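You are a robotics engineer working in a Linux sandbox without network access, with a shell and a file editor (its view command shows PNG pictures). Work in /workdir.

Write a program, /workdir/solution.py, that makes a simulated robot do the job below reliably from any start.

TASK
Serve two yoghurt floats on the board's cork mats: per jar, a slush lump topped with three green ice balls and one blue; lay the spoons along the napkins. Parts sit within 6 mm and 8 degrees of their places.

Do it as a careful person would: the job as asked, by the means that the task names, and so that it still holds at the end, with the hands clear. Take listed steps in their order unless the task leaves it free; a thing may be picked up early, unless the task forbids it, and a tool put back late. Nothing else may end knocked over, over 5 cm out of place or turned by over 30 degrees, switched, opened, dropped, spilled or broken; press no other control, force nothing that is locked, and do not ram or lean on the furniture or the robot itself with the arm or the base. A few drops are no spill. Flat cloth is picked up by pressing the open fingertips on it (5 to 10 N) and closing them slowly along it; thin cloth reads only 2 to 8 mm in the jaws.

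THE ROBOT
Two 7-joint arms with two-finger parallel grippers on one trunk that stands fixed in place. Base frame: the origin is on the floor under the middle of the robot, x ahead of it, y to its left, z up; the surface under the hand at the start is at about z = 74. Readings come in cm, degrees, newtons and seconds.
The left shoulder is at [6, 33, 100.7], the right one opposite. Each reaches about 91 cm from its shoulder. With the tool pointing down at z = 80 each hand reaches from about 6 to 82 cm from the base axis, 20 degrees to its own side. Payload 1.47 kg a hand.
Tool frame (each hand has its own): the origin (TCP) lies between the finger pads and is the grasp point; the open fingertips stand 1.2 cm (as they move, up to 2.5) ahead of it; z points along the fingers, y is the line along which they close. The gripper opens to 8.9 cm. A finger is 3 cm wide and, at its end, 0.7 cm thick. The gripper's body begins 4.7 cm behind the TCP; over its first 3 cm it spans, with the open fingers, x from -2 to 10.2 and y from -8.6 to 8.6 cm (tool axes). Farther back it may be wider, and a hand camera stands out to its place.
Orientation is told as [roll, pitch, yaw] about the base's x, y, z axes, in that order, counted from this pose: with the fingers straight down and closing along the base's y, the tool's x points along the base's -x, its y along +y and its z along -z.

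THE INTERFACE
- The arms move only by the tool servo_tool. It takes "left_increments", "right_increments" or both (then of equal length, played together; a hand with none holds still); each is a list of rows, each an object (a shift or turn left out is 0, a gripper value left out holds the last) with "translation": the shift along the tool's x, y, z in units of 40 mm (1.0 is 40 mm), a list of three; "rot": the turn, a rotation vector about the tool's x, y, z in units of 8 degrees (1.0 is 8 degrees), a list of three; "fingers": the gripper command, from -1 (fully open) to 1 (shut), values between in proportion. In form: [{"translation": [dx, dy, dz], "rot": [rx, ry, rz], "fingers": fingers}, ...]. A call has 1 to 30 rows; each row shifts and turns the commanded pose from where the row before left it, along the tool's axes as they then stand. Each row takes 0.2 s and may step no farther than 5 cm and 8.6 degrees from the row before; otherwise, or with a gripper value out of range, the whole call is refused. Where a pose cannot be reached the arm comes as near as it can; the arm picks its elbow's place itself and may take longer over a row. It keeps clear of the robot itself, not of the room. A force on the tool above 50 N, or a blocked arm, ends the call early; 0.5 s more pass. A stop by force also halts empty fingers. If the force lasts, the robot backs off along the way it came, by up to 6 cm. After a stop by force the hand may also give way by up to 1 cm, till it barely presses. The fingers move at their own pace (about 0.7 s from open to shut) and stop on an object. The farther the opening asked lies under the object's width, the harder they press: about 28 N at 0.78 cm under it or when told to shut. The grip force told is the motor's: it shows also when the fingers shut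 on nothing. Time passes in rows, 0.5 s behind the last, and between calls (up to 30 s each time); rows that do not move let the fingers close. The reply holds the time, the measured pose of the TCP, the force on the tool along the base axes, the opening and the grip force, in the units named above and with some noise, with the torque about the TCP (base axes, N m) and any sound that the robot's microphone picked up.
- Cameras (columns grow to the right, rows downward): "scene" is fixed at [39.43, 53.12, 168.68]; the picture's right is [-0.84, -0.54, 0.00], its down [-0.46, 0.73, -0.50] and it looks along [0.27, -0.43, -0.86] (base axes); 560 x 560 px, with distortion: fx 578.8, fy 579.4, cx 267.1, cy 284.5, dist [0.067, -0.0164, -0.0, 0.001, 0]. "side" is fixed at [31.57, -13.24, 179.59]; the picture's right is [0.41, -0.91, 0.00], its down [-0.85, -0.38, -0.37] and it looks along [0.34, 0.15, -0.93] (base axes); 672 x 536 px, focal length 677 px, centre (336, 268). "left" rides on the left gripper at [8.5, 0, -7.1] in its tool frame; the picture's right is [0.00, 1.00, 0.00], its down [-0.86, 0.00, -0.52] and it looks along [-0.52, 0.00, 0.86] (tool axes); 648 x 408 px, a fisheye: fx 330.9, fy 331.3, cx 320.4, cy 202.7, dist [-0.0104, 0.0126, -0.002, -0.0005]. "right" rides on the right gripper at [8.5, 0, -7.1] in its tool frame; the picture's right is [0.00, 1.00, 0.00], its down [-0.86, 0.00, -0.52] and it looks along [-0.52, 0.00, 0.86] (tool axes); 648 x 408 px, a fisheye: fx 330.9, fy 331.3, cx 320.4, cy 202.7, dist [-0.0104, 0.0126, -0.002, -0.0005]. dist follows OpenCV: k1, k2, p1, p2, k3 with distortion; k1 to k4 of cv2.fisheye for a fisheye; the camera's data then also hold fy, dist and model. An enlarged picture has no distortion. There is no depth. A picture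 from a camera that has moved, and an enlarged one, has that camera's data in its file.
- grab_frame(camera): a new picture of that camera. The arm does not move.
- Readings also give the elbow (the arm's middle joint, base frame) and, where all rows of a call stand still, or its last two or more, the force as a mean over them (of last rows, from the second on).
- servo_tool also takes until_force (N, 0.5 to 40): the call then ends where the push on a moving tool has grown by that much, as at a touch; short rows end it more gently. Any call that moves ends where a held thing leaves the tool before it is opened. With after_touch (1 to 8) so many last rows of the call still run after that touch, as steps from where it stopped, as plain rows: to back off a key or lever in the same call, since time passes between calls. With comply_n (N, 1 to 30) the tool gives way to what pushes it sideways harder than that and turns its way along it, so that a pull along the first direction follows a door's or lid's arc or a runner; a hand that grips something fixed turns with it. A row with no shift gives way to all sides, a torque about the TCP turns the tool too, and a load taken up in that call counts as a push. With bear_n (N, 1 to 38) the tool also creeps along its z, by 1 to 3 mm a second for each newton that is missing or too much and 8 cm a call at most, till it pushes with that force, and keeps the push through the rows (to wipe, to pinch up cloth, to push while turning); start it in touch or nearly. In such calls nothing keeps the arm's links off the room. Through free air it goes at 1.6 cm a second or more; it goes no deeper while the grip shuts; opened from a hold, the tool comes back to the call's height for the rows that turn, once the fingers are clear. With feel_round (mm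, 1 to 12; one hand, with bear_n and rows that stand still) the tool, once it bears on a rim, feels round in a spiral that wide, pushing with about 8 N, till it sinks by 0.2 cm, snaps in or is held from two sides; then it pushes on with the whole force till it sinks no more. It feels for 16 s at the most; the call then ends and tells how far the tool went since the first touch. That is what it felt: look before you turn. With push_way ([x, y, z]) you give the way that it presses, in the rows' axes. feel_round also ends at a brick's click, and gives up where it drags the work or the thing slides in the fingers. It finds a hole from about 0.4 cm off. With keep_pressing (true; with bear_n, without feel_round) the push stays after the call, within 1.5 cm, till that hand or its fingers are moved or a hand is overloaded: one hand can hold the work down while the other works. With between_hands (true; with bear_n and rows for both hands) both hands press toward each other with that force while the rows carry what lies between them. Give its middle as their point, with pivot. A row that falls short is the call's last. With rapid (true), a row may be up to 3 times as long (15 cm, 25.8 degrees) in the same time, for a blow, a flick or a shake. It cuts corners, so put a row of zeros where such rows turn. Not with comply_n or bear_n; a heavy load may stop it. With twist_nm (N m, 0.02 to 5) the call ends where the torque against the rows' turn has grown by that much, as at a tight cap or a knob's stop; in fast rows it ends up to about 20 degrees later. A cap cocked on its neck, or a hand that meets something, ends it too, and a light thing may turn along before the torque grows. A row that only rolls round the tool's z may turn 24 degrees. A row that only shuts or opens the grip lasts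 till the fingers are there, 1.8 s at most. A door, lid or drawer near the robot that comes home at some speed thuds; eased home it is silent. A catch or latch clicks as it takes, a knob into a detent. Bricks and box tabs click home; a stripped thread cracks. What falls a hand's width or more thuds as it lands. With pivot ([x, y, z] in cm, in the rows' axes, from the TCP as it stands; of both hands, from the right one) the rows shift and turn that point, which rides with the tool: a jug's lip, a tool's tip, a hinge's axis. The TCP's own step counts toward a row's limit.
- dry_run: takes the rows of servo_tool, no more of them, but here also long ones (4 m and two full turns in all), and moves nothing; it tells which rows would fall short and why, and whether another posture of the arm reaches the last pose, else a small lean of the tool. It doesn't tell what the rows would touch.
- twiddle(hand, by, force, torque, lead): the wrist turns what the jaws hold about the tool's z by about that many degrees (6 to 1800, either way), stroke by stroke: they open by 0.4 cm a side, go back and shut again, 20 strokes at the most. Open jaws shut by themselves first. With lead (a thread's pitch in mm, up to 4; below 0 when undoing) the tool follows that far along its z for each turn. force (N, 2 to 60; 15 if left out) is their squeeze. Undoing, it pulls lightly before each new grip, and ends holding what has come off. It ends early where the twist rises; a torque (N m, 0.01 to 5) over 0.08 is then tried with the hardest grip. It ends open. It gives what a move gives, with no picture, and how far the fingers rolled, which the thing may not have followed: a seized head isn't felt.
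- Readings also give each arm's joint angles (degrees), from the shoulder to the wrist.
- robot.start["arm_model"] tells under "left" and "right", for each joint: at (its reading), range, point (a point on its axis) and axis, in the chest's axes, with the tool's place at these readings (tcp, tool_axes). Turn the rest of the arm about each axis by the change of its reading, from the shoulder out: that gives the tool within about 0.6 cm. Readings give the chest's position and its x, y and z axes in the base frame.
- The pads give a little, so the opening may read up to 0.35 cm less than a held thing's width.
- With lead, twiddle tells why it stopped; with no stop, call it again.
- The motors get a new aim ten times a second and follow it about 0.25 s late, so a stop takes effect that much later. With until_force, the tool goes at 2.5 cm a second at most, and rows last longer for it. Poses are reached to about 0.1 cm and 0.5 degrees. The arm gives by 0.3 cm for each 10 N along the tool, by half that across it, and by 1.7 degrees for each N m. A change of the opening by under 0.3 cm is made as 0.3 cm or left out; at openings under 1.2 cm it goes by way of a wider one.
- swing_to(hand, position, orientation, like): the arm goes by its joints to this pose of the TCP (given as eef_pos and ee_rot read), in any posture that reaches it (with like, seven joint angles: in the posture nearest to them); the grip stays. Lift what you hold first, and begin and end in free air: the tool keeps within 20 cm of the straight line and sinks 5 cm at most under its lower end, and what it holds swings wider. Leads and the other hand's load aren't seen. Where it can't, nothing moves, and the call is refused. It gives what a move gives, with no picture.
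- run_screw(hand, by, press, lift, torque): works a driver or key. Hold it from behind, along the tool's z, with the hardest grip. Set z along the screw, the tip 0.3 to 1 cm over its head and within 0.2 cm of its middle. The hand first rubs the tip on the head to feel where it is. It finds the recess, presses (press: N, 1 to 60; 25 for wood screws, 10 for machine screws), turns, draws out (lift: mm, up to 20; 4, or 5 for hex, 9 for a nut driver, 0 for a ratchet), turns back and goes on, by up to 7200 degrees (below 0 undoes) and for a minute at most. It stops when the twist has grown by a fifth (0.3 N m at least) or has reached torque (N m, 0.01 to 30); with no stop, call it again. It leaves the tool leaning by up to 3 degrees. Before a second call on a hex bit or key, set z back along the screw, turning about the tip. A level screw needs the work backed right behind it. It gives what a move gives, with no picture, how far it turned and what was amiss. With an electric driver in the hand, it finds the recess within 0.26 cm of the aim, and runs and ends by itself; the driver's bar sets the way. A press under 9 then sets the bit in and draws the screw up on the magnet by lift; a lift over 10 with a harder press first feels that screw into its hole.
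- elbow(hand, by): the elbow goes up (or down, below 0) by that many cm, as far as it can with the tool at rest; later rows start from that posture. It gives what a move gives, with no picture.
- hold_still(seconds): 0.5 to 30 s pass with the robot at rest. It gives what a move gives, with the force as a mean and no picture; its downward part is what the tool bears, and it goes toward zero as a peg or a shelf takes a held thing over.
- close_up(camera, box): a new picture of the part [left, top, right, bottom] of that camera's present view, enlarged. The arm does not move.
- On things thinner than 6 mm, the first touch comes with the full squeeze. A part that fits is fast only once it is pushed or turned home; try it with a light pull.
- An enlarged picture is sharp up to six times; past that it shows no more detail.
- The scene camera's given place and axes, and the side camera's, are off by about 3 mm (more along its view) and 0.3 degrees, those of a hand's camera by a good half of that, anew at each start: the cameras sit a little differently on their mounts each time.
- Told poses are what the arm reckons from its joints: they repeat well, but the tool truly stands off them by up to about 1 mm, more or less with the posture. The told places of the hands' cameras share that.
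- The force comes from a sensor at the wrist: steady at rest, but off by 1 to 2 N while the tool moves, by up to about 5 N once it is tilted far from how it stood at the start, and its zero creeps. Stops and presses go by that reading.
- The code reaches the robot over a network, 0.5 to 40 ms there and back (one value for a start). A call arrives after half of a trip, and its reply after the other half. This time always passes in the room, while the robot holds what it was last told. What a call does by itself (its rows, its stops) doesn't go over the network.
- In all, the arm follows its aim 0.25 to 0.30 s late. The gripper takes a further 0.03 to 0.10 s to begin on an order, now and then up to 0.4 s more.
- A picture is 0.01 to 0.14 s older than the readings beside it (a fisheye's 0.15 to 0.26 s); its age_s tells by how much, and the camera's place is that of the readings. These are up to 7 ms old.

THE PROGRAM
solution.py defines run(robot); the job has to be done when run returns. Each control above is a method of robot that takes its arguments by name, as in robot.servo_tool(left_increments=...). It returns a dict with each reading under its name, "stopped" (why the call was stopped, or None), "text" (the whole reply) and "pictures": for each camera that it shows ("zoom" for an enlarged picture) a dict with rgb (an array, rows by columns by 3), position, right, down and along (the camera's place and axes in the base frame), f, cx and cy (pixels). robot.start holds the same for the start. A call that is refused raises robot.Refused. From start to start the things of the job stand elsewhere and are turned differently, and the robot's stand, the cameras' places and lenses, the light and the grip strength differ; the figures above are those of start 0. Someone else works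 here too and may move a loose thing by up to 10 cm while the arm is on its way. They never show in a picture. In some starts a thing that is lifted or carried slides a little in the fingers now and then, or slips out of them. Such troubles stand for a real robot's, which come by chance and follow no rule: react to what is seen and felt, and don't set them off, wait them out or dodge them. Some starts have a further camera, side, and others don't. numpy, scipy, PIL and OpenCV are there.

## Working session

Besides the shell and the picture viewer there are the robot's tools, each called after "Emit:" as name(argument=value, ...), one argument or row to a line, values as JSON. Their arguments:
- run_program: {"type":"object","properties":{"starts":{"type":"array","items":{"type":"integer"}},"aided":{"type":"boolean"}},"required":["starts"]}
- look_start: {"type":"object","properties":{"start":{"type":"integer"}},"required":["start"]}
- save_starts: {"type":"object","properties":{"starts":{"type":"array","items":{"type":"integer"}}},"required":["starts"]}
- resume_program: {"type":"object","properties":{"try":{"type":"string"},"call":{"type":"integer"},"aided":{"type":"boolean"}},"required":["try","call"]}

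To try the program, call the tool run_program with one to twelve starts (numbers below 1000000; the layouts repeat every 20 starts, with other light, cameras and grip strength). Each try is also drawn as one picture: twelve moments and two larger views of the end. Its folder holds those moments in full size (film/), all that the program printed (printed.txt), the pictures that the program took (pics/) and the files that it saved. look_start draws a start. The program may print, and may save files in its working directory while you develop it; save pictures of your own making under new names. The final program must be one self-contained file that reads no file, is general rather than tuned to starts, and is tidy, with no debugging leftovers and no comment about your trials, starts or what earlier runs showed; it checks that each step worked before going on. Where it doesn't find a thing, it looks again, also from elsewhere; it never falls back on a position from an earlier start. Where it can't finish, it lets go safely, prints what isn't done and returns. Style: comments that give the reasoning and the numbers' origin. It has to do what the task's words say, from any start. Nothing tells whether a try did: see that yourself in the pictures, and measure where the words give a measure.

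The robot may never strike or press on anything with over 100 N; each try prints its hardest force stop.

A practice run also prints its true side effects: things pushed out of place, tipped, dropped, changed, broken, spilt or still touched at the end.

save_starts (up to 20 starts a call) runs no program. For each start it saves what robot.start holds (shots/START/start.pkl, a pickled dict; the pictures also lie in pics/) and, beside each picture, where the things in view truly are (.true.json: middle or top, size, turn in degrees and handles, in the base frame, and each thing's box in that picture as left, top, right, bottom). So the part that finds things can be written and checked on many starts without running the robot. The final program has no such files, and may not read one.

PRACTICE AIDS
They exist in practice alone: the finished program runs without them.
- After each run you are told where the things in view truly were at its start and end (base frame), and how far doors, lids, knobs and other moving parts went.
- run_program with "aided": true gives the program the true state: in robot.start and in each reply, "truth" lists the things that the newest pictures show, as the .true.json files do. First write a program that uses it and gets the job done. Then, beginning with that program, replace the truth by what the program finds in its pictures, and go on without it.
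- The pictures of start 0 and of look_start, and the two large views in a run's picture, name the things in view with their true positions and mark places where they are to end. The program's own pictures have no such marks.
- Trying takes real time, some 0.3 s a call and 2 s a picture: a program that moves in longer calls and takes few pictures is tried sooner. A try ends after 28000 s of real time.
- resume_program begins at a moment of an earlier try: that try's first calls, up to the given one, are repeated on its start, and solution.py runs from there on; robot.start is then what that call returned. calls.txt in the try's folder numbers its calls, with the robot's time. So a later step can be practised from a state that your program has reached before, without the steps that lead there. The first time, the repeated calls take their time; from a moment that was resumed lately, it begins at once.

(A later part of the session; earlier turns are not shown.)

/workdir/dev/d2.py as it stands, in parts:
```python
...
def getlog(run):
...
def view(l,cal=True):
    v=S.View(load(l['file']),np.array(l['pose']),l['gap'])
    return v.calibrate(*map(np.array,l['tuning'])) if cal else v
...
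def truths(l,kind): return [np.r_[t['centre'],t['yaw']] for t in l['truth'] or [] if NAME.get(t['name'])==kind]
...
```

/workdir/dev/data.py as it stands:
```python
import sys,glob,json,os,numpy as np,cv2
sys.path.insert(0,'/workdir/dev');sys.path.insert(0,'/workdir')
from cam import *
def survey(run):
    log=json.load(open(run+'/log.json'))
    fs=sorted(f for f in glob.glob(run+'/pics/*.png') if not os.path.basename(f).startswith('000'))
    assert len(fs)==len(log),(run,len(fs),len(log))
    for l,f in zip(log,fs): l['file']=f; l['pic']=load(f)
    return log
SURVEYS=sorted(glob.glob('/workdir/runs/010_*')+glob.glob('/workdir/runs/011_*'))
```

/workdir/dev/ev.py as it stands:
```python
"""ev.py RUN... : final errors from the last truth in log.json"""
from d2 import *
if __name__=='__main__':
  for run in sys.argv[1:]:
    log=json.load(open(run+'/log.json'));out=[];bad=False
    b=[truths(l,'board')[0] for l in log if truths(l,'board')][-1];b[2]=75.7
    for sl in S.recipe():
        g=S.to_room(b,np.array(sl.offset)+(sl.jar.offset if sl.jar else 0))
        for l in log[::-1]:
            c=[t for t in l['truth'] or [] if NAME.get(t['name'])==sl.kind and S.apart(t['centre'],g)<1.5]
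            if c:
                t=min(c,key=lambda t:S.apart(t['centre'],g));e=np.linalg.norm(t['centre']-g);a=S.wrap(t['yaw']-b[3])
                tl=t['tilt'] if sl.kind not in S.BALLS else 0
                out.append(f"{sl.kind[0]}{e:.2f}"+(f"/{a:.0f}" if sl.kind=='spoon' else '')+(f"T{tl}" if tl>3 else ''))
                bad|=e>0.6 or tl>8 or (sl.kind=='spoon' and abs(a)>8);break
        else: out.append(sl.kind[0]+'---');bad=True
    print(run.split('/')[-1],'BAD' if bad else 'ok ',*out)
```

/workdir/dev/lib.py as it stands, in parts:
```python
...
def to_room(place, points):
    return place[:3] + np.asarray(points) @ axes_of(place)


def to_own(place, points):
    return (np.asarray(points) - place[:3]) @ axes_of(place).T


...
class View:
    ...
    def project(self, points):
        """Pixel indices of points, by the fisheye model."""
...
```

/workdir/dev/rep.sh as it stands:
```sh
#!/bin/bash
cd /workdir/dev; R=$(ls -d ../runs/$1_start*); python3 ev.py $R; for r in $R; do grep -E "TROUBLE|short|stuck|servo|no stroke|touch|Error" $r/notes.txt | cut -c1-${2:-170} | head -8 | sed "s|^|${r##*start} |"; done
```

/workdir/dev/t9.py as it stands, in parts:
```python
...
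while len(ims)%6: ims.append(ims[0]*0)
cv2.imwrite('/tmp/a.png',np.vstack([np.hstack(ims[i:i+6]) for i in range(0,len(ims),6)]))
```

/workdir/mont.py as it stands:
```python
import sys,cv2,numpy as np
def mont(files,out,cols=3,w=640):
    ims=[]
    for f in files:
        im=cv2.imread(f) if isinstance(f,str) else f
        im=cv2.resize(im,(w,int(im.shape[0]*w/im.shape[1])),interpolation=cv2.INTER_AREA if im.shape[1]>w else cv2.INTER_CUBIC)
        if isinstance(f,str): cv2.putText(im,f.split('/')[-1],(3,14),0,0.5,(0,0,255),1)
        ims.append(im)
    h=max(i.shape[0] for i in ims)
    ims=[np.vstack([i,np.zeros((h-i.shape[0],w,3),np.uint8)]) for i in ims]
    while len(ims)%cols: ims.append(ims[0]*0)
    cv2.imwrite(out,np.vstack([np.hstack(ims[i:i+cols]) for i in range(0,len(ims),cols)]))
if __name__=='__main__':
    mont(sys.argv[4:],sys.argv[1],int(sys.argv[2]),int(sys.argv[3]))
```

```bash
cd /workdir; dev/rep.sh 044 | grep -v TROUBLE | cut -c1-200 | head -40; for s in 169 463 632 337; do echo == $s; grep -n "plan spoon" runs/044_start$s/notes.txt | head -1 | cut -d: -f1 | xargs -I{} tail -n +{} runs/044_start$s/notes.txt | grep -v "clear\|board \|release\|rim\|stock\|check jar\|survey" | cut -c1-130 | head -17; done
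```

```text
044_start169 BAD j0.18 j0.21 l0.24 l0.41 g0.22 g0.27 g0.21 b0.09 g0.15 g0.15 g0.17 b0.19 s--- s---
044_start337 BAD j0.06 j0.14 l0.15 l0.04 g0.22 g0.24 g0.13 b0.18 g0.16 g0.14 g0.07 b0.12 s0.19/0 s0.66/-16
044_start442 BAD j0.08 j0.10 l0.21 l0.11 g0.24 g0.22 g0.14 b0.05 g0.06 g0.18 g0.22 b0.04 s0.14/0 s---
044_start463 BAD j0.08 j0.07 l0.18 l0.20 g0.23 g0.14 g0.26 b0.21 g0.18 g0.24 g0.06 b0.09 s0.10/0 s---
044_start484 BAD j0.11 j0.06 l0.03 l1.02T180 g0.06 g0.13 g0.14 b0.13 g1.18 g1.04 g0.31 b0.64 s0.38/5 s0.09/0
044_start505 ok  j0.00 j0.00 l0.10 l0.10 g0.03 g0.08 g0.29 b0.22 g0.08 g0.08 g0.08 b0.13 s0.10/0 s0.10/0
044_start526 ok  j0.23 j0.14 l0.10 l0.13 g0.05 g0.21 g0.17 b0.23 g0.31 g0.16 g0.28 b0.19 s0.04/0 s0.17/1
044_start547 ok  j0.10 j0.00 l0.30 l0.10 g0.11 g0.30 g0.15 b0.26 g0.25 g0.08 g0.19 b0.17 s0.00/0 s0.10/0
044_start568 ok  j0.10 j0.14 l0.10 l0.20 g0.08 g0.22 g0.18 b0.26 g0.11 g0.40 g0.18 b0.32 s0.10/0 s0.10/0
044_start590 BAD j0.04 j0.07 l0.04 l0.16 g0.07 g0.09 g0.20 b0.23 g0.13 g0.33 g0.16 b0.10 s0.03/1 s---
044_start611 BAD j0.06 j0.04 l0.48T180 l0.26 g0.12 g0.34 g0.20 b0.19 g0.21 g0.14 g0.26 b0.04 s0.10/0 s0.09/0
044_start632 BAD j0.01 j0.01 l0.01 l0.10 g0.25 g0.15 g0.11 b0.12 g0.12 g0.12 g0.34 b0.05 s--- s---
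169    servo: stopped in row 5 (right hand): the held thing left the tool; the commanded pose is now the measured one [] 1678.0
463 [86 t844] no stroke False -0.6 [-0.8  0.1 -0.5]
484 [81 t1197] no stroke False -0.6 [0.3 0.  0.4]
484 [82 t1215] no stroke False -0.6 [ 0.2 -0.2  0.4]
484 [83 t1237] no stroke False -0.6 [0.  0.  0.2]
484 [110 t1472] no stroke False -0.6 [ 0.1 -0.2  0.5]
484 [150 t1844] no stroke False -0.6 [-0.3  0.8  1. ]
526    servo: stopped in row 2 (left hand): the held thing left the tool; the commanded pose is now the measured one [] 76.2
526 [51 t771] no stroke False -0.6 [0.  0.2 0.1]
590    servo: stopped in row 1 (left hand): the held thing left the tool; the commanded pose is now the measured one [] 123.3
590 [57 t515] no stroke False -0.6 [-0.1 -0.1  0.5]
== 169
[96 t1248] plan spoon 1 right [ 71.81 -31.8   76.1  273.26] (-2.8, 90.0, 24.0, 0.0) 90.0 24.0 -1.57
[99 t1266] took [ 71.7  -31.78  76.1  273.17] [2.47 0.   3.97] 1.12 22.9
[99 t1271] INJECT spoon [ 68.29 -29.82  80.5  -87.5 ]
TROUBLE the spoon is not in the fingers
[109 t1340] stroke [ 7.4 -8.   0. ] [-0.5 -0.5  0. ] -0.18 0.1 0.2 [-0.4  0.6  0. ]
[112 t1360] plan spoon 1 right [ 71.51 -26.62  76.1  273.04] (-2.8, 90.0, 24.0, 0.0) 90.0 24.0 -1.64
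[115 t1380] took [ 71.43 -26.57  76.1  273.09] [2.48 0.   3.98] 1.12 22.5
[115 t1384] INJECT spoon [ 72.6  -22.91  80.54 -88.  ]
TROUBLE the spoon is not in the fingers
[127 t1465] stroke [10.61 -8.    0.  ] [-0.4 -0.5  0. ] -0.01 -0.1 0.5 [-1.1 -0.4 -0.8]
[128 t1470] plan spoon 1 right [ 71.23 -31.81  76.1  274.67] (-2.8, 90.0, 32.0, 0.0) 90.0 32.0 -1.99
[131 t1490] took [ 71.15 -31.74  76.1  274.62] [2.09 0.   4.45] 1.08 23.2
[131 t1494] INJECT spoon [ 71.14 -31.69  81.79 -85.3 ]
TROUBLE the spoon is not in the fingers
[143 t1558] plan spoon 1 right [ 70.64 -31.81  76.1  274.62] (-2.8, 90.0, 24.0, 0.0) 90.0 24.0 -1.11
TROUBLE the spoon is not in the fingers
   swing right [ 32. -48. 100.   0.   0.   0.] [-128.4, 72.7, 131.0, 137.6, -47.4, 101.6, 20.3]
== 463
[100 t1031] plan spoon 1 right [ 71.98 -26.67  76.1  256.95] (-2.8, 90.0, 24.0, 0.0) 90.0 24.0 -1.43
TROUBLE the spoon is not where it was
[114 t1097] plan spoon 1 right [ 71.87 -25.45  76.1  255.76] (-2.8, 90.0, 24.0, 0.0) 90.0 24.0 -1.4
[117 t1115] took [ 71.79 -25.31  76.1  255.57] [2.48 0.   4.  ] 1.12 21.8
[117 t1120] INJECT spoon [  73.55  -15.44   80.43 -101.3 ]
TROUBLE the spoon is not in the fingers
[129 t1186] plan spoon 1 right [ 73.13 -20.36  76.1  256.47] (-2.8, 90.0, 24.0, 0.0) 90.0 24.0 -0.94
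[132 t1204] took [ 73.12 -20.31  76.1  256.55] [2.49 0.   4.  ] 1.12 21.1
[133 t1220] down True [-0.04  0.01  0.01 -0.36  0.    0.3 ]
[134 t1228] check spoon 1 [-0.06 -0.03 -0.04 -0.15] 0.0
TROUBLE no spoon is in view
   swing right [ 32. -48. 100.   0.   0.   0.] [30.6, -53.3, -43.8, 140.3, -33.5, 85.0, 4.1]
[147 t1312] check spoon 1 [-0.05 -0.02 -0.03 -0.23] 0.0
[147 t1312] plan spoon 2 right [ 72.26 -22.26  76.1  254.9 ] (-2.8, 90.0, 24.0, 0.0) 90.0 24.0 -1.31
[150 t1341] took [ 72.49 -22.36  75.3  254.85] [2.52 0.   3.94] 1.12 20.5
[150 t1343] INJECT spoon [  69.93  -19.78   77.34 -102.5 ]
TROUBLE the spoon is not in the fingers
== 632
[102 t1098] plan spoon 1 right [ 73.24 -23.21  76.1  260.55] (-2.8, 90.0, 24.0, 0.0) 90.0 24.0 -1.8
[105 t1117] took [ 73.2  -23.16  76.1  260.44] [2.42 0.   3.96] 1.12 28.2
[105 t1122] INJECT spoon [ 73.82 -11.63  80.44 -97.  ]
TROUBLE the spoon is not in the fingers
   swing right [ 32. -48. 100.   0.   0.   0.] [-0.1, -38.9, -23.8, 142.3, -15.2, 74.8, -14.9]
[115 t1187] stroke [16.04  8.    0.  ] [-0.6 -0.2  0. ] -0.32 0.6 1.4 [-0.3 -0.2  1.6]
[118 t1212] plan spoon 1 right [ 74.14 -18.02  76.1  260.37] (-2.8, 90.0, 24.0, 0.0) 90.0 24.0 -2.08
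[121 t1238] took [ 74.06 -18.03  76.1  260.34] [2.54 0.   3.95] 1.08 27.7
[121 t1241] INJECT spoon [ 74.22  -9.96  77.14 -97.7 ]
TROUBLE the spoon is not in the fingers
[133 t1306] plan spoon 1 right [ 73.89 -13.27  76.1  248.17] (-2.8, 90.0, 24.0, 0.0) 90.0 24.0 -1.63
TROUBLE the spoon is not in the fingers
[148 t1410] plan spoon 1 right [ 74.87 -14.93  76.1  247.88] (-2.8, 90.0, 24.0, 0.0) 90.0 24.0 -1.59
TROUBLE the spoon is not in the fingers
[163 t1508] plan spoon 1 right [ 74.8  -14.86  76.1  247.62] (-2.8, 90.0, 24.0, 0.0) 90.0 24.0 -0.05
TROUBLE the spoon is not in the fingers
[176 t1610] stroke [ 1.09 -8.    0.  ] [-0.7  0.   0. ] -0.22 0.6 1.6 [ 0.2 -0.3  0.7]
== 337
[141 t1424] plan spoon 1 right [ 69.46 -35.74  76.1  250.  ] (-2.8, 90.0, 24.0, 0.0) 90.0 24.0 -1.63
[144 t1443] took [ 69.38 -35.79  76.1  250.01] [2.42 0.   3.95] 1.09 22.1
[145 t1457] down True [ 0.03  0.07 -0.04  0.06 -0.1  -0.2 ]
[146 t1464] check spoon 1 [ 0.07  0.19 -0.03 -0.19] 0.0
[146 t1464] plan spoon 2 right [ 71.24 -30.8   76.1  249.96] (-2.8, 90.0, 32.0, -10.0) 90.0 32.0 -8.61
[149 t1486] took [ 71.13 -30.89  76.1  250.07] [2.02 0.   4.46] 1.12 23.1
TROUBLE the spoon can't be brought to its place
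[149 t1496] down True [ 0.    0.04  0.68 -0.37  0.1   0.1 ]
[162 t1561] check spoon 1 [ 0.08  0.2  -0.02 -0.21] 0.0
[162 t1561] plan spoon 2 right [ 71.22 -31.91  76.1  246.65] (-2.8, 90.0, 40.0, -10.0) 90.0 40.0 -9.11
[165 t1583] took [ 71.05 -31.07  76.1  244.27] [1.57 0.   4.82] 1.09 22.7
TROUBLE the spoon can't be brought to its place
[165 t1589] down True [ 0.01  0.02  0.49  0.03  0.1  -0.3 ]
   swing right [ 32. -48. 100.   0.   0.   0.] [29.7, -52.2, -43.3, 140.0, -32.8, 84.5, 3.4]
[178 t1669] check spoon 1 [ 0.08  0.2  -0.03 -0.11] 0.0
[178 t1669] plan spoon 2 right [ 64.3  -28.51  76.1   63.45] (-2.8, 270.0, 0.0, 0.0) 270.0 0.0 -19.36
TROUBLE the spoon is not in the fingers
```

```bash
cd /workdir/dev; cat ev.py | head -40; for n in $(seq -w 016 037); do ls -d ../runs/${n}_start* 2>/dev/null; done | while read r; do [ -f $r/notes.txt ] && grep -q "plan jar 1" $r/notes.txt && grep -q "plan lump in jar 2" $r/notes.txt && echo $r; done > /tmp/full.txt; wc -l /tmp/full.txt; for r in $(cat /tmp/full.txt); do grep -h TROUBLE $r/notes.txt | sort -u; done | sort | uniq -c | sort -rn; python3 ev.py $(cat /tmp/full.txt) 2>&1 | grep BAD | cut -c1-140
```

```text
"""ev.py RUN... : final errors from the last truth in log.json"""
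from d2 import *
if __name__=='__main__':
  for run in sys.argv[1:]:
    log=json.load(open(run+'/log.json'));out=[];bad=False
    b=[truths(l,'board')[0] for l in log if truths(l,'board')][-1];b[2]=75.7
    for sl in S.recipe():
        g=S.to_room(b,np.array(sl.offset)+(sl.jar.offset if sl.jar else 0))
        for l in log[::-1]:
            c=[t for t in l['truth'] or [] if NAME.get(t['name'])==sl.kind and S.apart(t['centre'],g)<1.5]
            if c:
                t=min(c,key=lambda t:S.apart(t['centre'],g));e=np.linalg.norm(t['centre']-g);a=S.wrap(t['yaw']-b[3])
                tl=t['tilt'] if sl.kind not in S.BALLS else 0
                out.append(f"{sl.kind[0]}{e:.2f}"+(f"/{a:.0f}" if sl.kind=='spoon' else '')+(f"T{tl}" if tl>3 else ''))
                bad|=e>0.6 or tl>8 or (sl.kind=='spoon' and abs(a)>8);break
        else: out.append(sl.kind[0]+'---');bad=True
    print(run.split('/')[-1],'BAD' if bad else 'ok ',*out)
25 /tmp/full.txt
      2 TROUBLE the spoon slipped out of the fingers
      2 TROUBLE the lump is not where it was
      2 TROUBLE the lump is not in the fingers
      2 TROUBLE the jar slipped out of the fingers
      2 TROUBLE no spoon can be reached
      1 TROUBLE the spoon is not where it was
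      1 TROUBLE the right arm did not arrive: None
      1 TROUBLE the lump slipped out of the fingers
      1 TROUBLE the lump did not land in the jar
      1 TROUBLE the left arm did not arrive: None
      1 TROUBLE the jar is not where it was
      1 TROUBLE the green is not where it was
      1 TROUBLE no spoon is in view
      1 TROUBLE no lump is in view
      1 TROUBLE an arm fell short of its aim
016_start0 BAD j0.16 j0.04 l0.07 l0.14 g0.19 g0.16 g0.07 b0.04 g0.16 g0.11 g0.51 b0.16 s0.35/0 s---
016_start2 BAD j0.09 j0.13 l0.09 l0.29 g0.31 g0.11 g0.69 b0.19 g0.22 g0.23 g0.11 b0.24 s0.15/0 s---
022_start148 BAD j0.10 j0.10 l0.10 l0.20 g0.08 g0.08 g0.08 b0.03 g0.08 g0.15 g0.22 b0.13 s0.00/0 s---
022_start169 BAD j0.20 j0.25 l0.22 l1.37T94 g--- g--- g--- b--- g--- g--- g--- b--- s--- s---
037_start169 BAD j0.18 j0.04 l0.10 l0.04 g0.12 g0.11 g0.23 b0.06 g0.20 g0.09 g0.24 b0.08 s0.15/0 s0.19/-179T180
037_start337 BAD j0.11 j0.16 l0.33 l--- g--- g--- g--- b--- g--- g--- g--- b--- s--- s---
```

```bash
cd /workdir/dev; cat > show.py <<'E'
"""show.py RUN:i,j,k ... : whole pictures (1-based note index) side by side"""
from d2 import *
ims=[]
for a in sys.argv[1:]:
    run,ks=a.split(':');log=getlog(run)
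    for k in ks.split(','):
        l=log[int(k)-1];im=cv2.imread(l['file']);im=cv2.resize(im,(486,306))
        cv2.putText(im,f"{run[-4:]} {k} {l['by'][1][:9]}",(3,14),0,.5,(0,0,255),1);ims.append(im)
        print(run,k,l['by'][1:3],np.round(l['pose']),[(t['name'][:5],t['centre'],t['yaw'],t['tilt']) for t in l['truth'] if os.environ.get('K','spoon') in t['name']])
while len(ims)%3: ims.append(ims[0]*0)
cv2.imwrite('/tmp/a.png',np.vstack([np.hstack(ims[i:i+3]) for i in range(0,len(ims),3)]))
E
grep -A3 "^\[150 " ../runs/044_start463/notes.txt | head -0; grep "plan spoon" ../runs/044_start463/notes.txt | sed -n 5,7p | cut -c1-100;  grep "plan spoon" ../runs/044_start169/notes.txt | sed -n 4,8p | cut -c1-100; python3 show.py 044_start169:145,146,161 044_start463:164,165,180 044_start632:135,136,151
```

```text
[164 t1441] plan spoon 2 right [ 71.94 -22.43  76.1  254.88] (-2.8, 90.0, 24.0, 0.0) 90.0 24.0 -1.91
[180 t1559] plan spoon 2 right [ 70.68 -20.01  76.1  255.47] (-2.8, 90.0, 16.0, 0.0) 90.0 16.0 -1.12
[197 t1709] plan spoon 2 left [ 70.98 -20.38  76.1  250.84] (-2.8, 90.0, 32.0, 0.0) 90.0 32.0 1.62
[143 t1558] plan spoon 1 right [ 70.64 -31.81  76.1  274.62] (-2.8, 90.0, 24.0, 0.0) 90.0 24.0 -1.11
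[158 t1652] plan spoon 1 right [ 71.03 -26.79  76.1  273.51] (-2.8, 90.0, 24.0, 0.0) 90.0 24.0 -0.69
[173 t1745] plan spoon 1 right [ 70.7  -31.85  76.1  274.98] (-2.8, 90.0, 24.0, 0.0) 90.0 24.0 0.27
[188 t1838] plan spoon 1 right [ 70.7  -31.92  76.1  275.28] (-2.8, 90.0, 24.0, 0.0) 90.0 24.0 -0.19
[204 t1942] plan spoon 1 right [ 70.72 -31.96  76.1  275.41] (-2.8, 90.0, 40.0, 0.0) 90.0 40.0 -1.36
044_start169 145 ['look_past_jars', 'take'] [ 67. -32.  90.   4.  24.  -0.] [('float', [71.0, -26.6, 76.1], -87.0, 0), ('float', [70.5, -31.6, 76.1], -85.0, 0), ('spoon', [69.1, -29.1, 75.1], -87.0, 0)]
044_start169 146 ['look_past_jars', 'take'] [ 67. -32.  84.   5.  24.   0.] [('float', [71.0, -26.6, 76.1], -87.0, 0), ('float', [70.5, -31.6, 76.1], -85.0, 0), ('spoon', [69.1, -29.1, 75.1], -87.0, 0)]
044_start169 161 ['look_past_jars', 'take'] [ 67. -27.  84.   3.  24.  -0.] [('float', [70.9, -26.6, 76.1], -86.0, 0), ('float', [70.5, -31.7, 76.1], -85.0, 0), ('spoon', [69.1, -29.2, 75.1], -86.0, 0)]
044_start463 164 ['overlook', 'look_at_put'] [57.  7. 90. -0. 32.  0.] [('float', [60.0, 7.4, 76.2], -92.0, 0), ('float', [72.0, -22.3, 75.3], 75.0, 180)]
044_start463 165 ['overlook', 'serve'] [53. -9. 91. -0. 16. -0.] [('float', [60.0, 7.4, 76.2], -92.0, 0), ('float', [72.0, -22.3, 75.3], 75.0, 180)]
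044_start463 180 ['overlook', 'look_at_put'] [57.  7. 90. -0. 32.  0.] [('float', [60.0, 7.4, 76.2], -92.0, 0), ('float', [70.7, -20.0, 76.1], 77.0, 144)]
044_start632 135 ['look_past_jars', 'take'] [ 70. -12.  90. -22.  24.  -0.] [('float', [74.8, -14.9, 74.6], 68.0, 179), ('float', [73.9, -13.2, 74.5], -112.0, 0), ('spoon', [71.3, -20.1, 75.1], -100.0, 0)]
044_start632 136 ['look_past_jars', 'take'] [ 70. -12.  84. -22.  24.  -0.] [('float', [74.8, -14.9, 74.6], 68.0, 179), ('float', [73.9, -13.2, 74.5], -112.0, 0), ('spoon', [71.3, -20.1, 75.1], -100.0, 0)]
044_start632 151 ['look_past_jars', 'take'] [ 72. -14.  84. -22.  24.  -0.] [('float', [74.8, -14.8, 74.6], 68.0, 179), ('float', [73.9, -13.2, 74.5], -112.0, 0), ('spoon', [71.3, -20.1, 75.1], -100.0, 0)]
```

View /tmp/a.png

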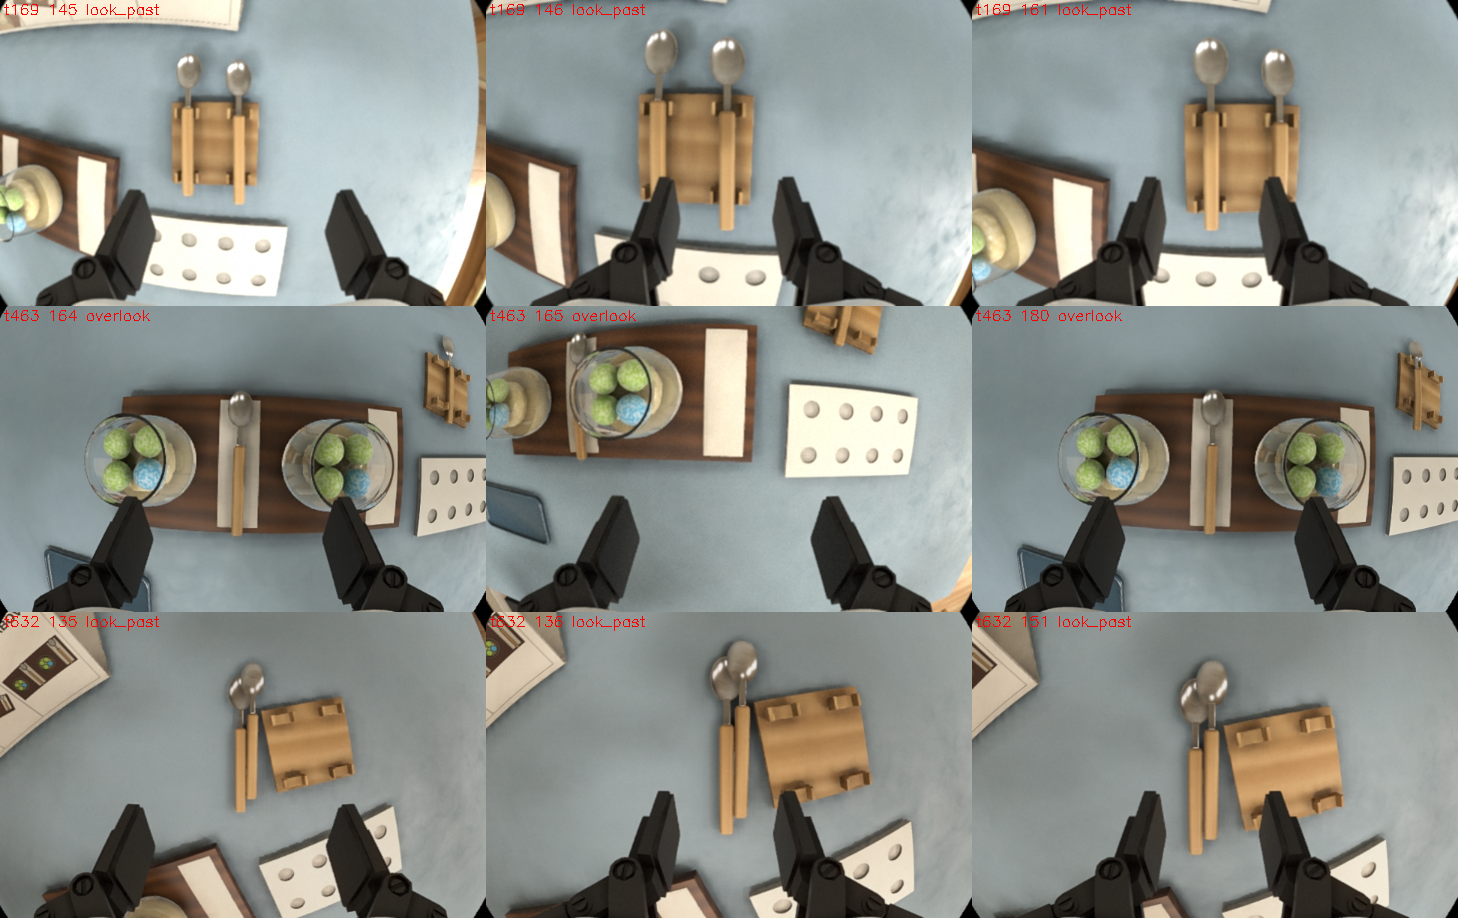

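```bash
cd /workdir/dev; cat > t10.py <<'E'
from d2 import *
ims=[]
log=getlog('044_start632')
for k,z in ((135,74.8),(136,76.2),(150,76.2)):
    l=log[k-1];v=view(l);t=[t for t in l['truth'] if t['name']=='spoon rest'][0];p=np.r_[t['centre'][:2],z,t['yaw']];print(t,S.to_own(p,v.eye))
    a=np.arange(-6,6,.025);U,V=np.meshgrid(a,-a);P=S.to_room(p,np.stack([U,V,0*U],-1))
    im=cv2.remap(np.asarray(v.picture['rgb'])[...,::-1].copy(),v.project(P),None,cv2.INTER_CUBIC)
    for g in range(0,480,40): im[g,::4]=255;im[::4,g]=255
    ims.append(im)
cv2.imwrite('/tmp/a.png',np.hstack(ims))
for r in ('044_start505','044_start611','044_start568'):
    log=getlog(r)
    for l in log[:8]:
        R=[t for t in l['truth'] if t['name']=='spoon rest'];
        if R and len(truths(l,'spoon'))==2:
            p=np.r_[R[0]['centre'],R[0]['yaw']];print([S.to_own(p,s[:3]) for s in truths(l,'spoon')],[t for t in l['truth'] if 'mould' in t['name'] or 'dish' in t['name']]);break
E
python3 t10.py
```

```text
{'name': 'spoon rest', 'centre': [71.3, -20.1, 75.1], 'size': [9.0, 8.6, 2.2], 'yaw': -100.0, 'tilt': 0, 'foot_top_z': [74.0, 76.2]} [-6.94  2.42 25.  ]
{'name': 'spoon rest', 'centre': [71.3, -20.1, 75.1], 'size': [9.0, 8.6, 2.2], 'yaw': -100.0, 'tilt': 0, 'foot_top_z': [74.0, 76.2]} [-6.96  2.28 17.42]
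{'name': 'spoon rest', 'centre': [71.3, -20.1, 75.1], 'size': [9.0, 8.6, 2.2], 'yaw': -100.0, 'tilt': 0, 'foot_top_z': [74.0, 76.2]} [-5.57  3.79 23.6 ]
[array([-2.52,  2.39,  1.  ]), array([2.6 , 2.44, 1.  ])] []
[array([-2.54,  2.38,  1.  ]), array([2.58, 2.43, 1.  ])] []
```

View /tmp/a.png

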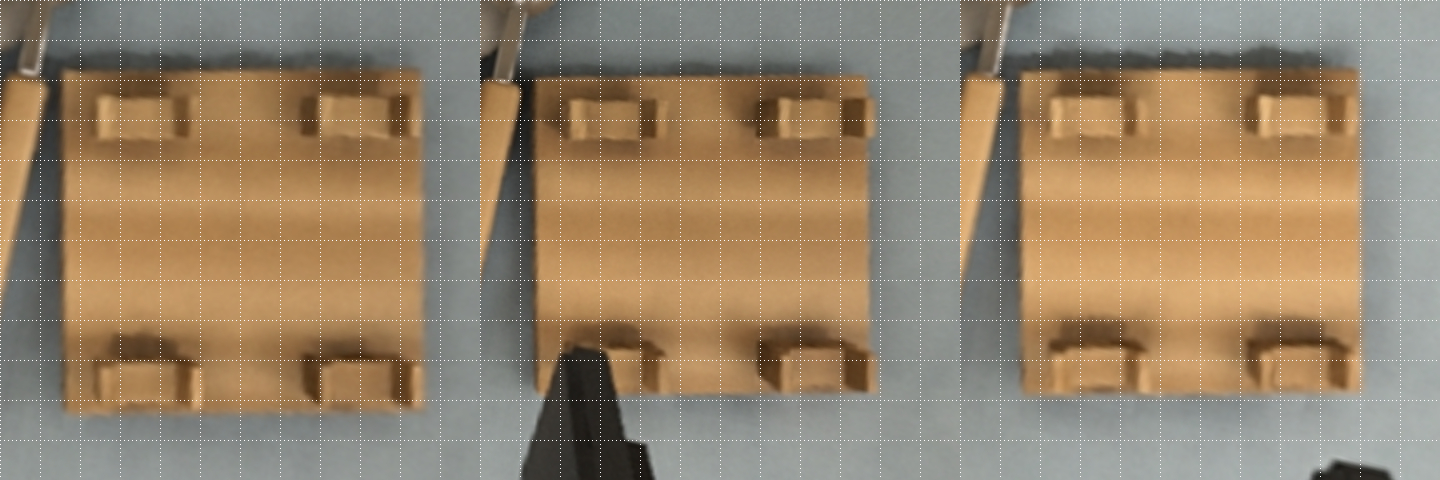

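```bash
cd /workdir && wc -l src/*.py && cat build.sh && cat src/a_head.py src/b_arm.py
```

```text
  137 src/a_head.py
  229 src/b_arm.py
  258 src/c_view.py
  269 src/d_find.py
  415 src/e_plan.py
  658 src/f_job.py
 1966 total
#!/bin/sh
# build.sh -> final file; build.sh dev -> with logging wrapper.  lib.py is always the plain library
cd /workdir; cat src/[a-z]_*.py > dev/lib.py; cp dev/lib.py solution.py
[ "$1" = dev ] && cat dev/wrap.py >> solution.py
python3 -c "import ast;ast.parse(open('solution.py').read())"
"""Serve two yoghurt floats as the instruction card on the table shows them.

Order: jars onto the cork mats, a slush lump into each, four ice balls onto each lump, spoons
onto the napkins.  Everything is found with the two hand cameras.  Lengths are in cm, angles in
degrees, forces in N; a place is [x, y, z, yaw] of a thing's middle in the base frame.
"""
import contextlib
import itertools
from dataclasses import dataclass

import cv2
import numpy as np
from scipy import ndimage, optimize
from scipy.spatial.transform import Rotation

# ---------------------------------------------------------------------------------------------
# The things, with their sizes as measured in rectified pictures.

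TABLE = 74.0                  # height of the table top
UP = np.array([0.0, 0.0, 1.0])
HEADINGS = np.arange(0.0, 360.0, 15.0)
BALLS = ("green", "blue")
KINDS = ("jar", "lump", *BALLS, "spoon")
RADIUS = {"jar": 4.05, "lump": 2.48, "green": 1.2, "blue": 1.2, "spoon": 7.1}
HALF = {"jar": 4.6, "lump": 1.3, "green": 1.2, "blue": 1.2, "spoon": 0.5}    # half the height
RIM, MOUTH = 3.2, 3.08        # radius of a jar's rim: its middle and its inside
LUMP_EDGES = (0.35, 0.9)      # radii of a lump's edges, round its flat underside and its top
LUMP_IN_JAR = 0.1             # a lump's middle rests this far above its jar's middle
# A spoon's own axes: u across it, v toward its bowl.  Boxes are (u0, u1, v0, v1).
HANDLE = (-0.52, 0.52, -7.1, 1.65)
BOWL = (-1.25, 1.25, 3.5, 6.9)
# The board's own axes: u along it toward the napkin at its end, v across; its place is its top.
BOARD = (-16.0, 16.0, -7.0, 7.0)
BOARD_TOP = TABLE + 1.7
MATS, MAT_RADIUS, MAT_DEPTH = (-11.0, 5.0), 3.45, 0.5
NAPKINS = [(u - 2.0, u + 2.0, -6.4, 6.4) for u in (-3.0, 13.0)]
# The card's plan view shows the balls in a square round the jar's axis, blue toward +u and -v.
# Given are each ball's direction from the axis, and where it waits till the last one is in.
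TOPPING = (("green", 135.0, 135.0), ("green", 45.0, 51.0), ("green", 225.0, 219.0),
           ("blue", -45.0, -45.0))
TOPPING_RADIUS = 1.73         # four 2.4 cm balls that all but touch
AT_WALL = 2.05                # a ball this far from the jar's axis lies against the glass
# The card stands on a foot 42 wide and leans back; its place is the middle of that foot, with
# u pointing behind it.
CARD_HALF, CARD_HEIGHT, CARD_LEAN = 21.0, 26.0, 28.0


class Trouble(Exception):
    """A step went otherwise than planned: the hands are cleared and the table is looked over."""


class OutOfReach(Trouble):
    """A move fell short, with the arm stretched out or a joint at its end."""


@dataclass(eq=False)
class Thing:
    kind: str
    place: np.ndarray
    served: bool = False
    tilt: float = 0.0         # if it has fallen badly; a lump's yaw is then the way its top faces

    def beside(self, points):
        """Level distance of points from the thing."""
        u, v, z = np.moveaxis(to_own(self.place, points), -1, 0)
        if self.kind == "spoon":
            return np.minimum(outside(HANDLE, u, v), outside(BOWL, u, v))
        if self.kind == "jar":    # it narrows from its belly to its rim
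            return np.hypot(u, v) - np.interp(z, (-0.6, HALF["jar"]), (RADIUS["jar"], RIM + 0.15))
        return np.hypot(u, v) - RADIUS[self.kind]


def unit(degrees):
    """Level direction(s) as 3-vectors."""
    a = np.radians(degrees)
    return np.stack([np.cos(a), np.sin(a), 0.0 * a], -1)


def wrap(degrees):
    return (degrees + 180.0) % 360.0 - 180.0


def apart(a, b):
    """Level distance between two places."""
    return float(np.hypot(a[0] - b[0], a[1] - b[1]))


def direction(start, points):
    """Level direction from a place to the point(s)."""
    d = np.asarray(points)[..., :2] - start[:2]
    return np.degrees(np.arctan2(d[..., 1], d[..., 0]))


def axes_of(place):
    return np.array([unit(place[3]), unit(place[3] + 90.0), [0.0, 0.0, 1.0]])


def to_room(place, points):
    return place[:3] + np.asarray(points) @ axes_of(place)


def to_own(place, points):
    return (np.asarray(points) - place[:3]) @ axes_of(place).T


def outside(box, u, v):
    """Distance of (u, v) from a box, below zero within it."""
    du, dv = np.maximum(box[0] - u, u - box[1]), np.maximum(box[2] - v, v - box[3])
    return corner(du, dv)


def over_box(place, box, points):
    """The same for points of the room and a box in the own axes of a place."""
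    own = to_own(place, points)
    return outside(box, own[..., 0], own[..., 1])


def corner(a, b):
    """Signed distance from a corner, given the signed distances from its two faces."""
    return np.hypot(np.maximum(a, 0.0), np.maximum(b, 0.0)) + np.minimum(np.maximum(a, b), 0.0)


def block(xs, ys, zs, step=0.8):
    """Points along the twelve edges of a box."""
    lines = [np.linspace(a, b, 2 + int(abs(b - a) / step)) for a, b in (xs, ys, zs)]
    points = np.array(list(itertools.product(*lines)))
    on_face = (points == points.min(0)) | (points == points.max(0))
    return points[on_face.sum(1) >= 2]


def skin(kind):
    """Points on a thing's surface, in its own axes."""
    if kind == "spoon":
        return np.vstack([block(box[:2], box[2:], (-0.5, 0.5)) for box in (HANDLE, BOWL)])
    ring = RADIUS[kind] * unit(np.arange(0.0, 360.0, 15.0))
    return np.vstack([ring * size + [0.0, 0.0, height * HALF[kind]]
                      for size, height in ((0.75, -1.0), (1.0, -0.5), (1.0, 0.4), (0.83, 1.0))])


# ---------------------------------------------------------------------------------------------
# Arms.  A pose is [x, y, z, heading, tilt, roll]: the heading is the way the hand's camera
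# stands out from the tool, the tilt swings the fingers toward that heading about their closing
# line (which so stays level), and the roll tips the closing line.

HANDS = ("left", "right")
SIDE = {"left": 1.0, "right": -1.0}
OPEN = 8.9                    # widest opening of the jaws
PAD = 1.55                    # half the width of a finger pad
TRAVEL = 90.0                 # TCP height at which the hand and a held lump clear a served jar


def tool_axes(pose):
    """The tool's x, y, z axes as matrix columns, for one pose or an array of poses."""
    pose = np.asarray(pose, float)
    angles = np.stack([pose[..., 5], -pose[..., 4], pose[..., 3]], -1).reshape(-1, 3)
    turned = Rotation.from_euler("xyz", angles, degrees=True).as_matrix()
    return turned.reshape(pose.shape[:-1] + (3, 3)) * [1.0, -1.0, -1.0]


def pose_with(point, in_tool, heading, tilt, roll=0.0):
    """The pose(s) with the tool-frame point in_tool at the given point of the room."""
    poses = np.stack(np.broadcast_arrays(0.0, 0.0, 0.0, heading, tilt, roll), -1)
    poses[..., :3] = point - np.einsum("...ij,...j->...i", tool_axes(poses), in_tool)
    return poses


def carried(poses, cloud):
    """Where a cloud of tool-frame points is at each of the poses."""
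    return poses[:, None, :3] + np.einsum("nij,pj->npi", tool_axes(poses), cloud)


def shifted(pose, by):
    return pose + np.r_[by, 0.0, 0.0, 0.0]


def raised(pose, z=TRAVEL):
    return shifted(pose, [0.0, 0.0, max(z - pose[2], 0.0)])


def drawn_back(pose, by):
    return shifted(pose, -by * tool_axes(pose)[:, 2])


def tip(gap):
    """How far the fingertips stand ahead of the TCP: they swing on 5.5 cm links, from 1.2 cm
    when fully open to 2.5 cm when nearly shut."""
    return np.sqrt(5.5 ** 2 - (gap / 2 - 0.9) ** 2) - 3.0


def gripper(gap):
    """The gripper's convex parts as clouds of tool-frame points, from the fingertips back."""
    g, t = gap / 2, tip(gap)
    knee = np.array([0.0, np.interp(gap, (1.0, 7.7), (5.6, 8.3)),
                     -np.interp(gap, (1.0, 5.0, 7.7), (4.0, 5.0, 6.2))])
    link = block((-0.7, 0.7), (g + 1.0, g + 3.0), (t - 5.5, t - 6.5))
    finger = [block((-PAD, PAD), (g, g + 0.7), (t, t - 3.8)),
              block((-0.75, 0.75), (g + 0.7, g + 1.35), (t - 0.85, t - 4.2)),
              block((-1.4, 1.4), (g, g + 1.7), (t - 3.6, t - 5.4)),
              np.vstack([link, knee + block((-0.7, 0.7), (-0.8, 0.0), (0.0, -1.0))])]
    body = [block((-2.3, 2.3), (-5.2, 5.2), (-4.7, -9.0), 1.6),
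            block((-5.6, 3.7), (-4.3, 4.3), (-8.3, -15.5), 2.5),
            block((7.5, 11.1), (-1.6, 1.6), (-6.6, -9.9), 1.2)]       # the camera
    return finger + [part * [1.0, -1.0, 1.0] for part in finger] + body


class Arm:
    """One arm: what it can reach, and moves between poses."""

    def __init__(self, link, hand):
        self.link, self.hand = link, hand
        model = link.robot.start["arm_model"][hand]
        joints = np.array(model["point"]) + link.reading["chest position"]
        self.shoulder = joints[0]
        upper, fore = (np.linalg.norm(joints[a] - joints[b]) for a, b in ((3, 0), (4, 3)))
        self.span = upper + fore
        # The wrist's middle lies behind the TCP and off the tool's axis, to any side.
        along = np.array(model["tool_axes"][2])
        wrist = np.array(model["tcp"]) - model["point"][4]
        self.wrist_back = wrist @ along
        self.wrist_side = np.linalg.norm(wrist - self.wrist_back * along)
        self.home = np.array([32.0, SIDE[hand] * 48.0, 100.0, 0.0, 0.0, 0.0])
        self.aim = None
        self.sync()

    def bearing(self, point):
        """Direction from the shoulder to the point(s): the heading with the last joint midway."""
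        return direction(self.shoulder, point)

    def read(self, name):
        return self.link.reading[f"{self.hand}_{name}"]

    @property
    def gap(self):
        return self.read("finger_gap")

    def measured(self):
        """The pose as read, its heading counted through as the last joint stands."""
        roll, pitch, yaw = self.read("ee_rot")
        place = np.array(self.read("eef_pos"))
        if self.aim is None:
            near = self.bearing(place) + SIDE[self.hand] * self.read("joint angles")[6]
        else:
            near = self.aim[3]
        return np.r_[place, near + wrap(yaw + 180.0 - near), pitch, -roll]

    def sync(self):
        """Go on from the measured pose, so that small offsets never add up."""
        self.aim = self.measured()

    def slack(self, poses):
        """Reach to spare (cm) at each pose; below zero it is out of the arm's range."""
        poses = np.asarray(poses)
        along = tool_axes(poses)[..., 2]
        flange = poses[..., :3] - self.wrist_back * along
        d = flange - self.shoulder
        axial = (d * along).sum(-1)
        radial = np.linalg.norm(d - axial[..., None] * along, axis=-1)
        stretch = np.hypot(axial, radial - self.wrist_side)
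        # The last joint ends at 175 degrees; 25 are kept for the elbow's own swing.
        twist = 150.0 - np.abs(poses[..., 3] - self.bearing(flange))
        # Near the shoulder the elbow folds up and the first joint would have to whip round.
        folded = np.minimum(stretch - 22.0, np.hypot(d[..., 0], d[..., 1]) - 17.0)
        return np.minimum(np.minimum(self.span - 0.8 - stretch, folded), twist / 5.0)

    def rows(self, poses, gap=None):
        """Servo rows that lead through the poses, each in the axes of the one before."""
        rows, last = [], self.aim
        for pose in poses:
            axes = tool_axes(last)
            turn = Rotation.from_matrix(axes.T @ tool_axes(pose)).as_rotvec(degrees=True)
            rows.append({"translation": (axes.T @ (pose[:3] - last[:3]) / 4.0).tolist(),
                         "rot": (turn / 8.0).tolist()})
            last = pose
        if gap is not None:
            rows[0]["fingers"] = float(np.clip(1.0 - 2.0 * gap / OPEN, -1.0, 1.0))
        return rows

    def steps(self, way, step):
        """The waypoints cut into rows of at most step cm and 8 degrees, eased at each end."""
        poses, last = [], self.aim
        for goal in way:
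            d = goal - last
            length = max(np.linalg.norm(d[:3]) / step, np.abs(d[3:]).sum() / 8.0)
            if length > 1e-3:
                count = np.arange(1.0, np.ceil(length) + 3)
                speed = np.minimum(np.minimum(count, count[::-1]) / 3.0, 1.0)
                poses += [last + d * s for s in np.cumsum(speed) / speed.sum()]
            last = goal
        return poses or [last]

    def play(self, poses, gap=None, **options):
        """Run the poses as rows; returns why that was stopped, or None."""
        return self.link.play({self: poses}, gap, **options)

    def move(self, *way, step=4.0, gap=None):
        return self.play(self.steps(way, step), gap)

    def rise(self, z):
        """Go straight up to that height, as nearly as the joints allow."""
        for _ in range(12):
            with contextlib.suppress(OutOfReach):
                self.move(raised(self.aim, z), step=2.0)
                return

    def askew(self):
        """Whether the elbow has wandered so far round that the first joint may meet its end, or
        the wrist has flipped, which costs 15 cm of reach."""
        angles = self.read("joint angles")
        return not -20.0 < angles[2] < 80.0 or abs(angles[4]) > 90.0 or angles[5] < 0.0

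    def swing_home(self):
        """Go home by the joints, which brings the elbow back up over the line to the hand."""
        self.link.reading = self.link.robot.swing_to(
            hand=self.hand, position=self.home[:3].tolist(), orientation=[0.0, 0.0, 180.0],
            like=[-45.0, -37.0, 14.0, 143.0, 8.0, 73.0, -38.0])
        self.aim = None
        self.sync()

    def feel(self, goal, force, step):
        """Move in a line until the push grows by force; returns True if something was met."""
        count = max(1, int(np.ceil(np.linalg.norm(goal[:3] - self.aim[:3]) / step)))
        poses = np.linspace(self.aim, goal, count + 1)[1:]
        return self.play(list(poses), until_force=force) is not None

    def grip(self, gap):
        """Set the opening; the still rows behind it cover the gripper's late start."""
        self.play([self.aim] * 3, gap)

    def settle(self):
        """Let the arm come to rest: it follows 0.3 s late and pictures are up to 0.3 s old."""
        self.link.reading = self.link.robot.hold_still(seconds=0.5)
        self.sync()

    def trim(self, pose):
        """Come to rest at the pose more exactly than one move does, which misses by 0.1 cm."""
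        self.settle()
        for _ in range(3):
            if apart(self.aim, pose) > 0.04:
                self.play([pose])
                self.settle()


class Link:
    """The robot's controls, with the newest readings."""

    def __init__(self, robot):
        self.robot, self.reading = robot, robot.start

    def play(self, ways, gap=None, **options):
        """Lead each arm through its poses, all at once; returns why that was stopped, or None."""
        count = max(len(way) for way in ways.values())
        for first in range(0, count, 30):
            parts = {arm: (way + way[-1:] * count)[first:min(first + 30, count)]
                     for arm, way in ways.items()}
            rows = {f"{arm.hand}_increments": arm.rows(part, gap) for arm, part in parts.items()}
            self.reading = self.robot.servo_tool(**rows, **options)
            stopped, short = self.reading["stopped"], "out of reach" in self.reading["text"]
            for arm, part in parts.items():
                arm.aim = part[-1]
                if stopped or short:
                    arm.sync()
            if stopped:
                return stopped
            if short:
                raise OutOfReach("an arm fell short of its aim")
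        return None
```

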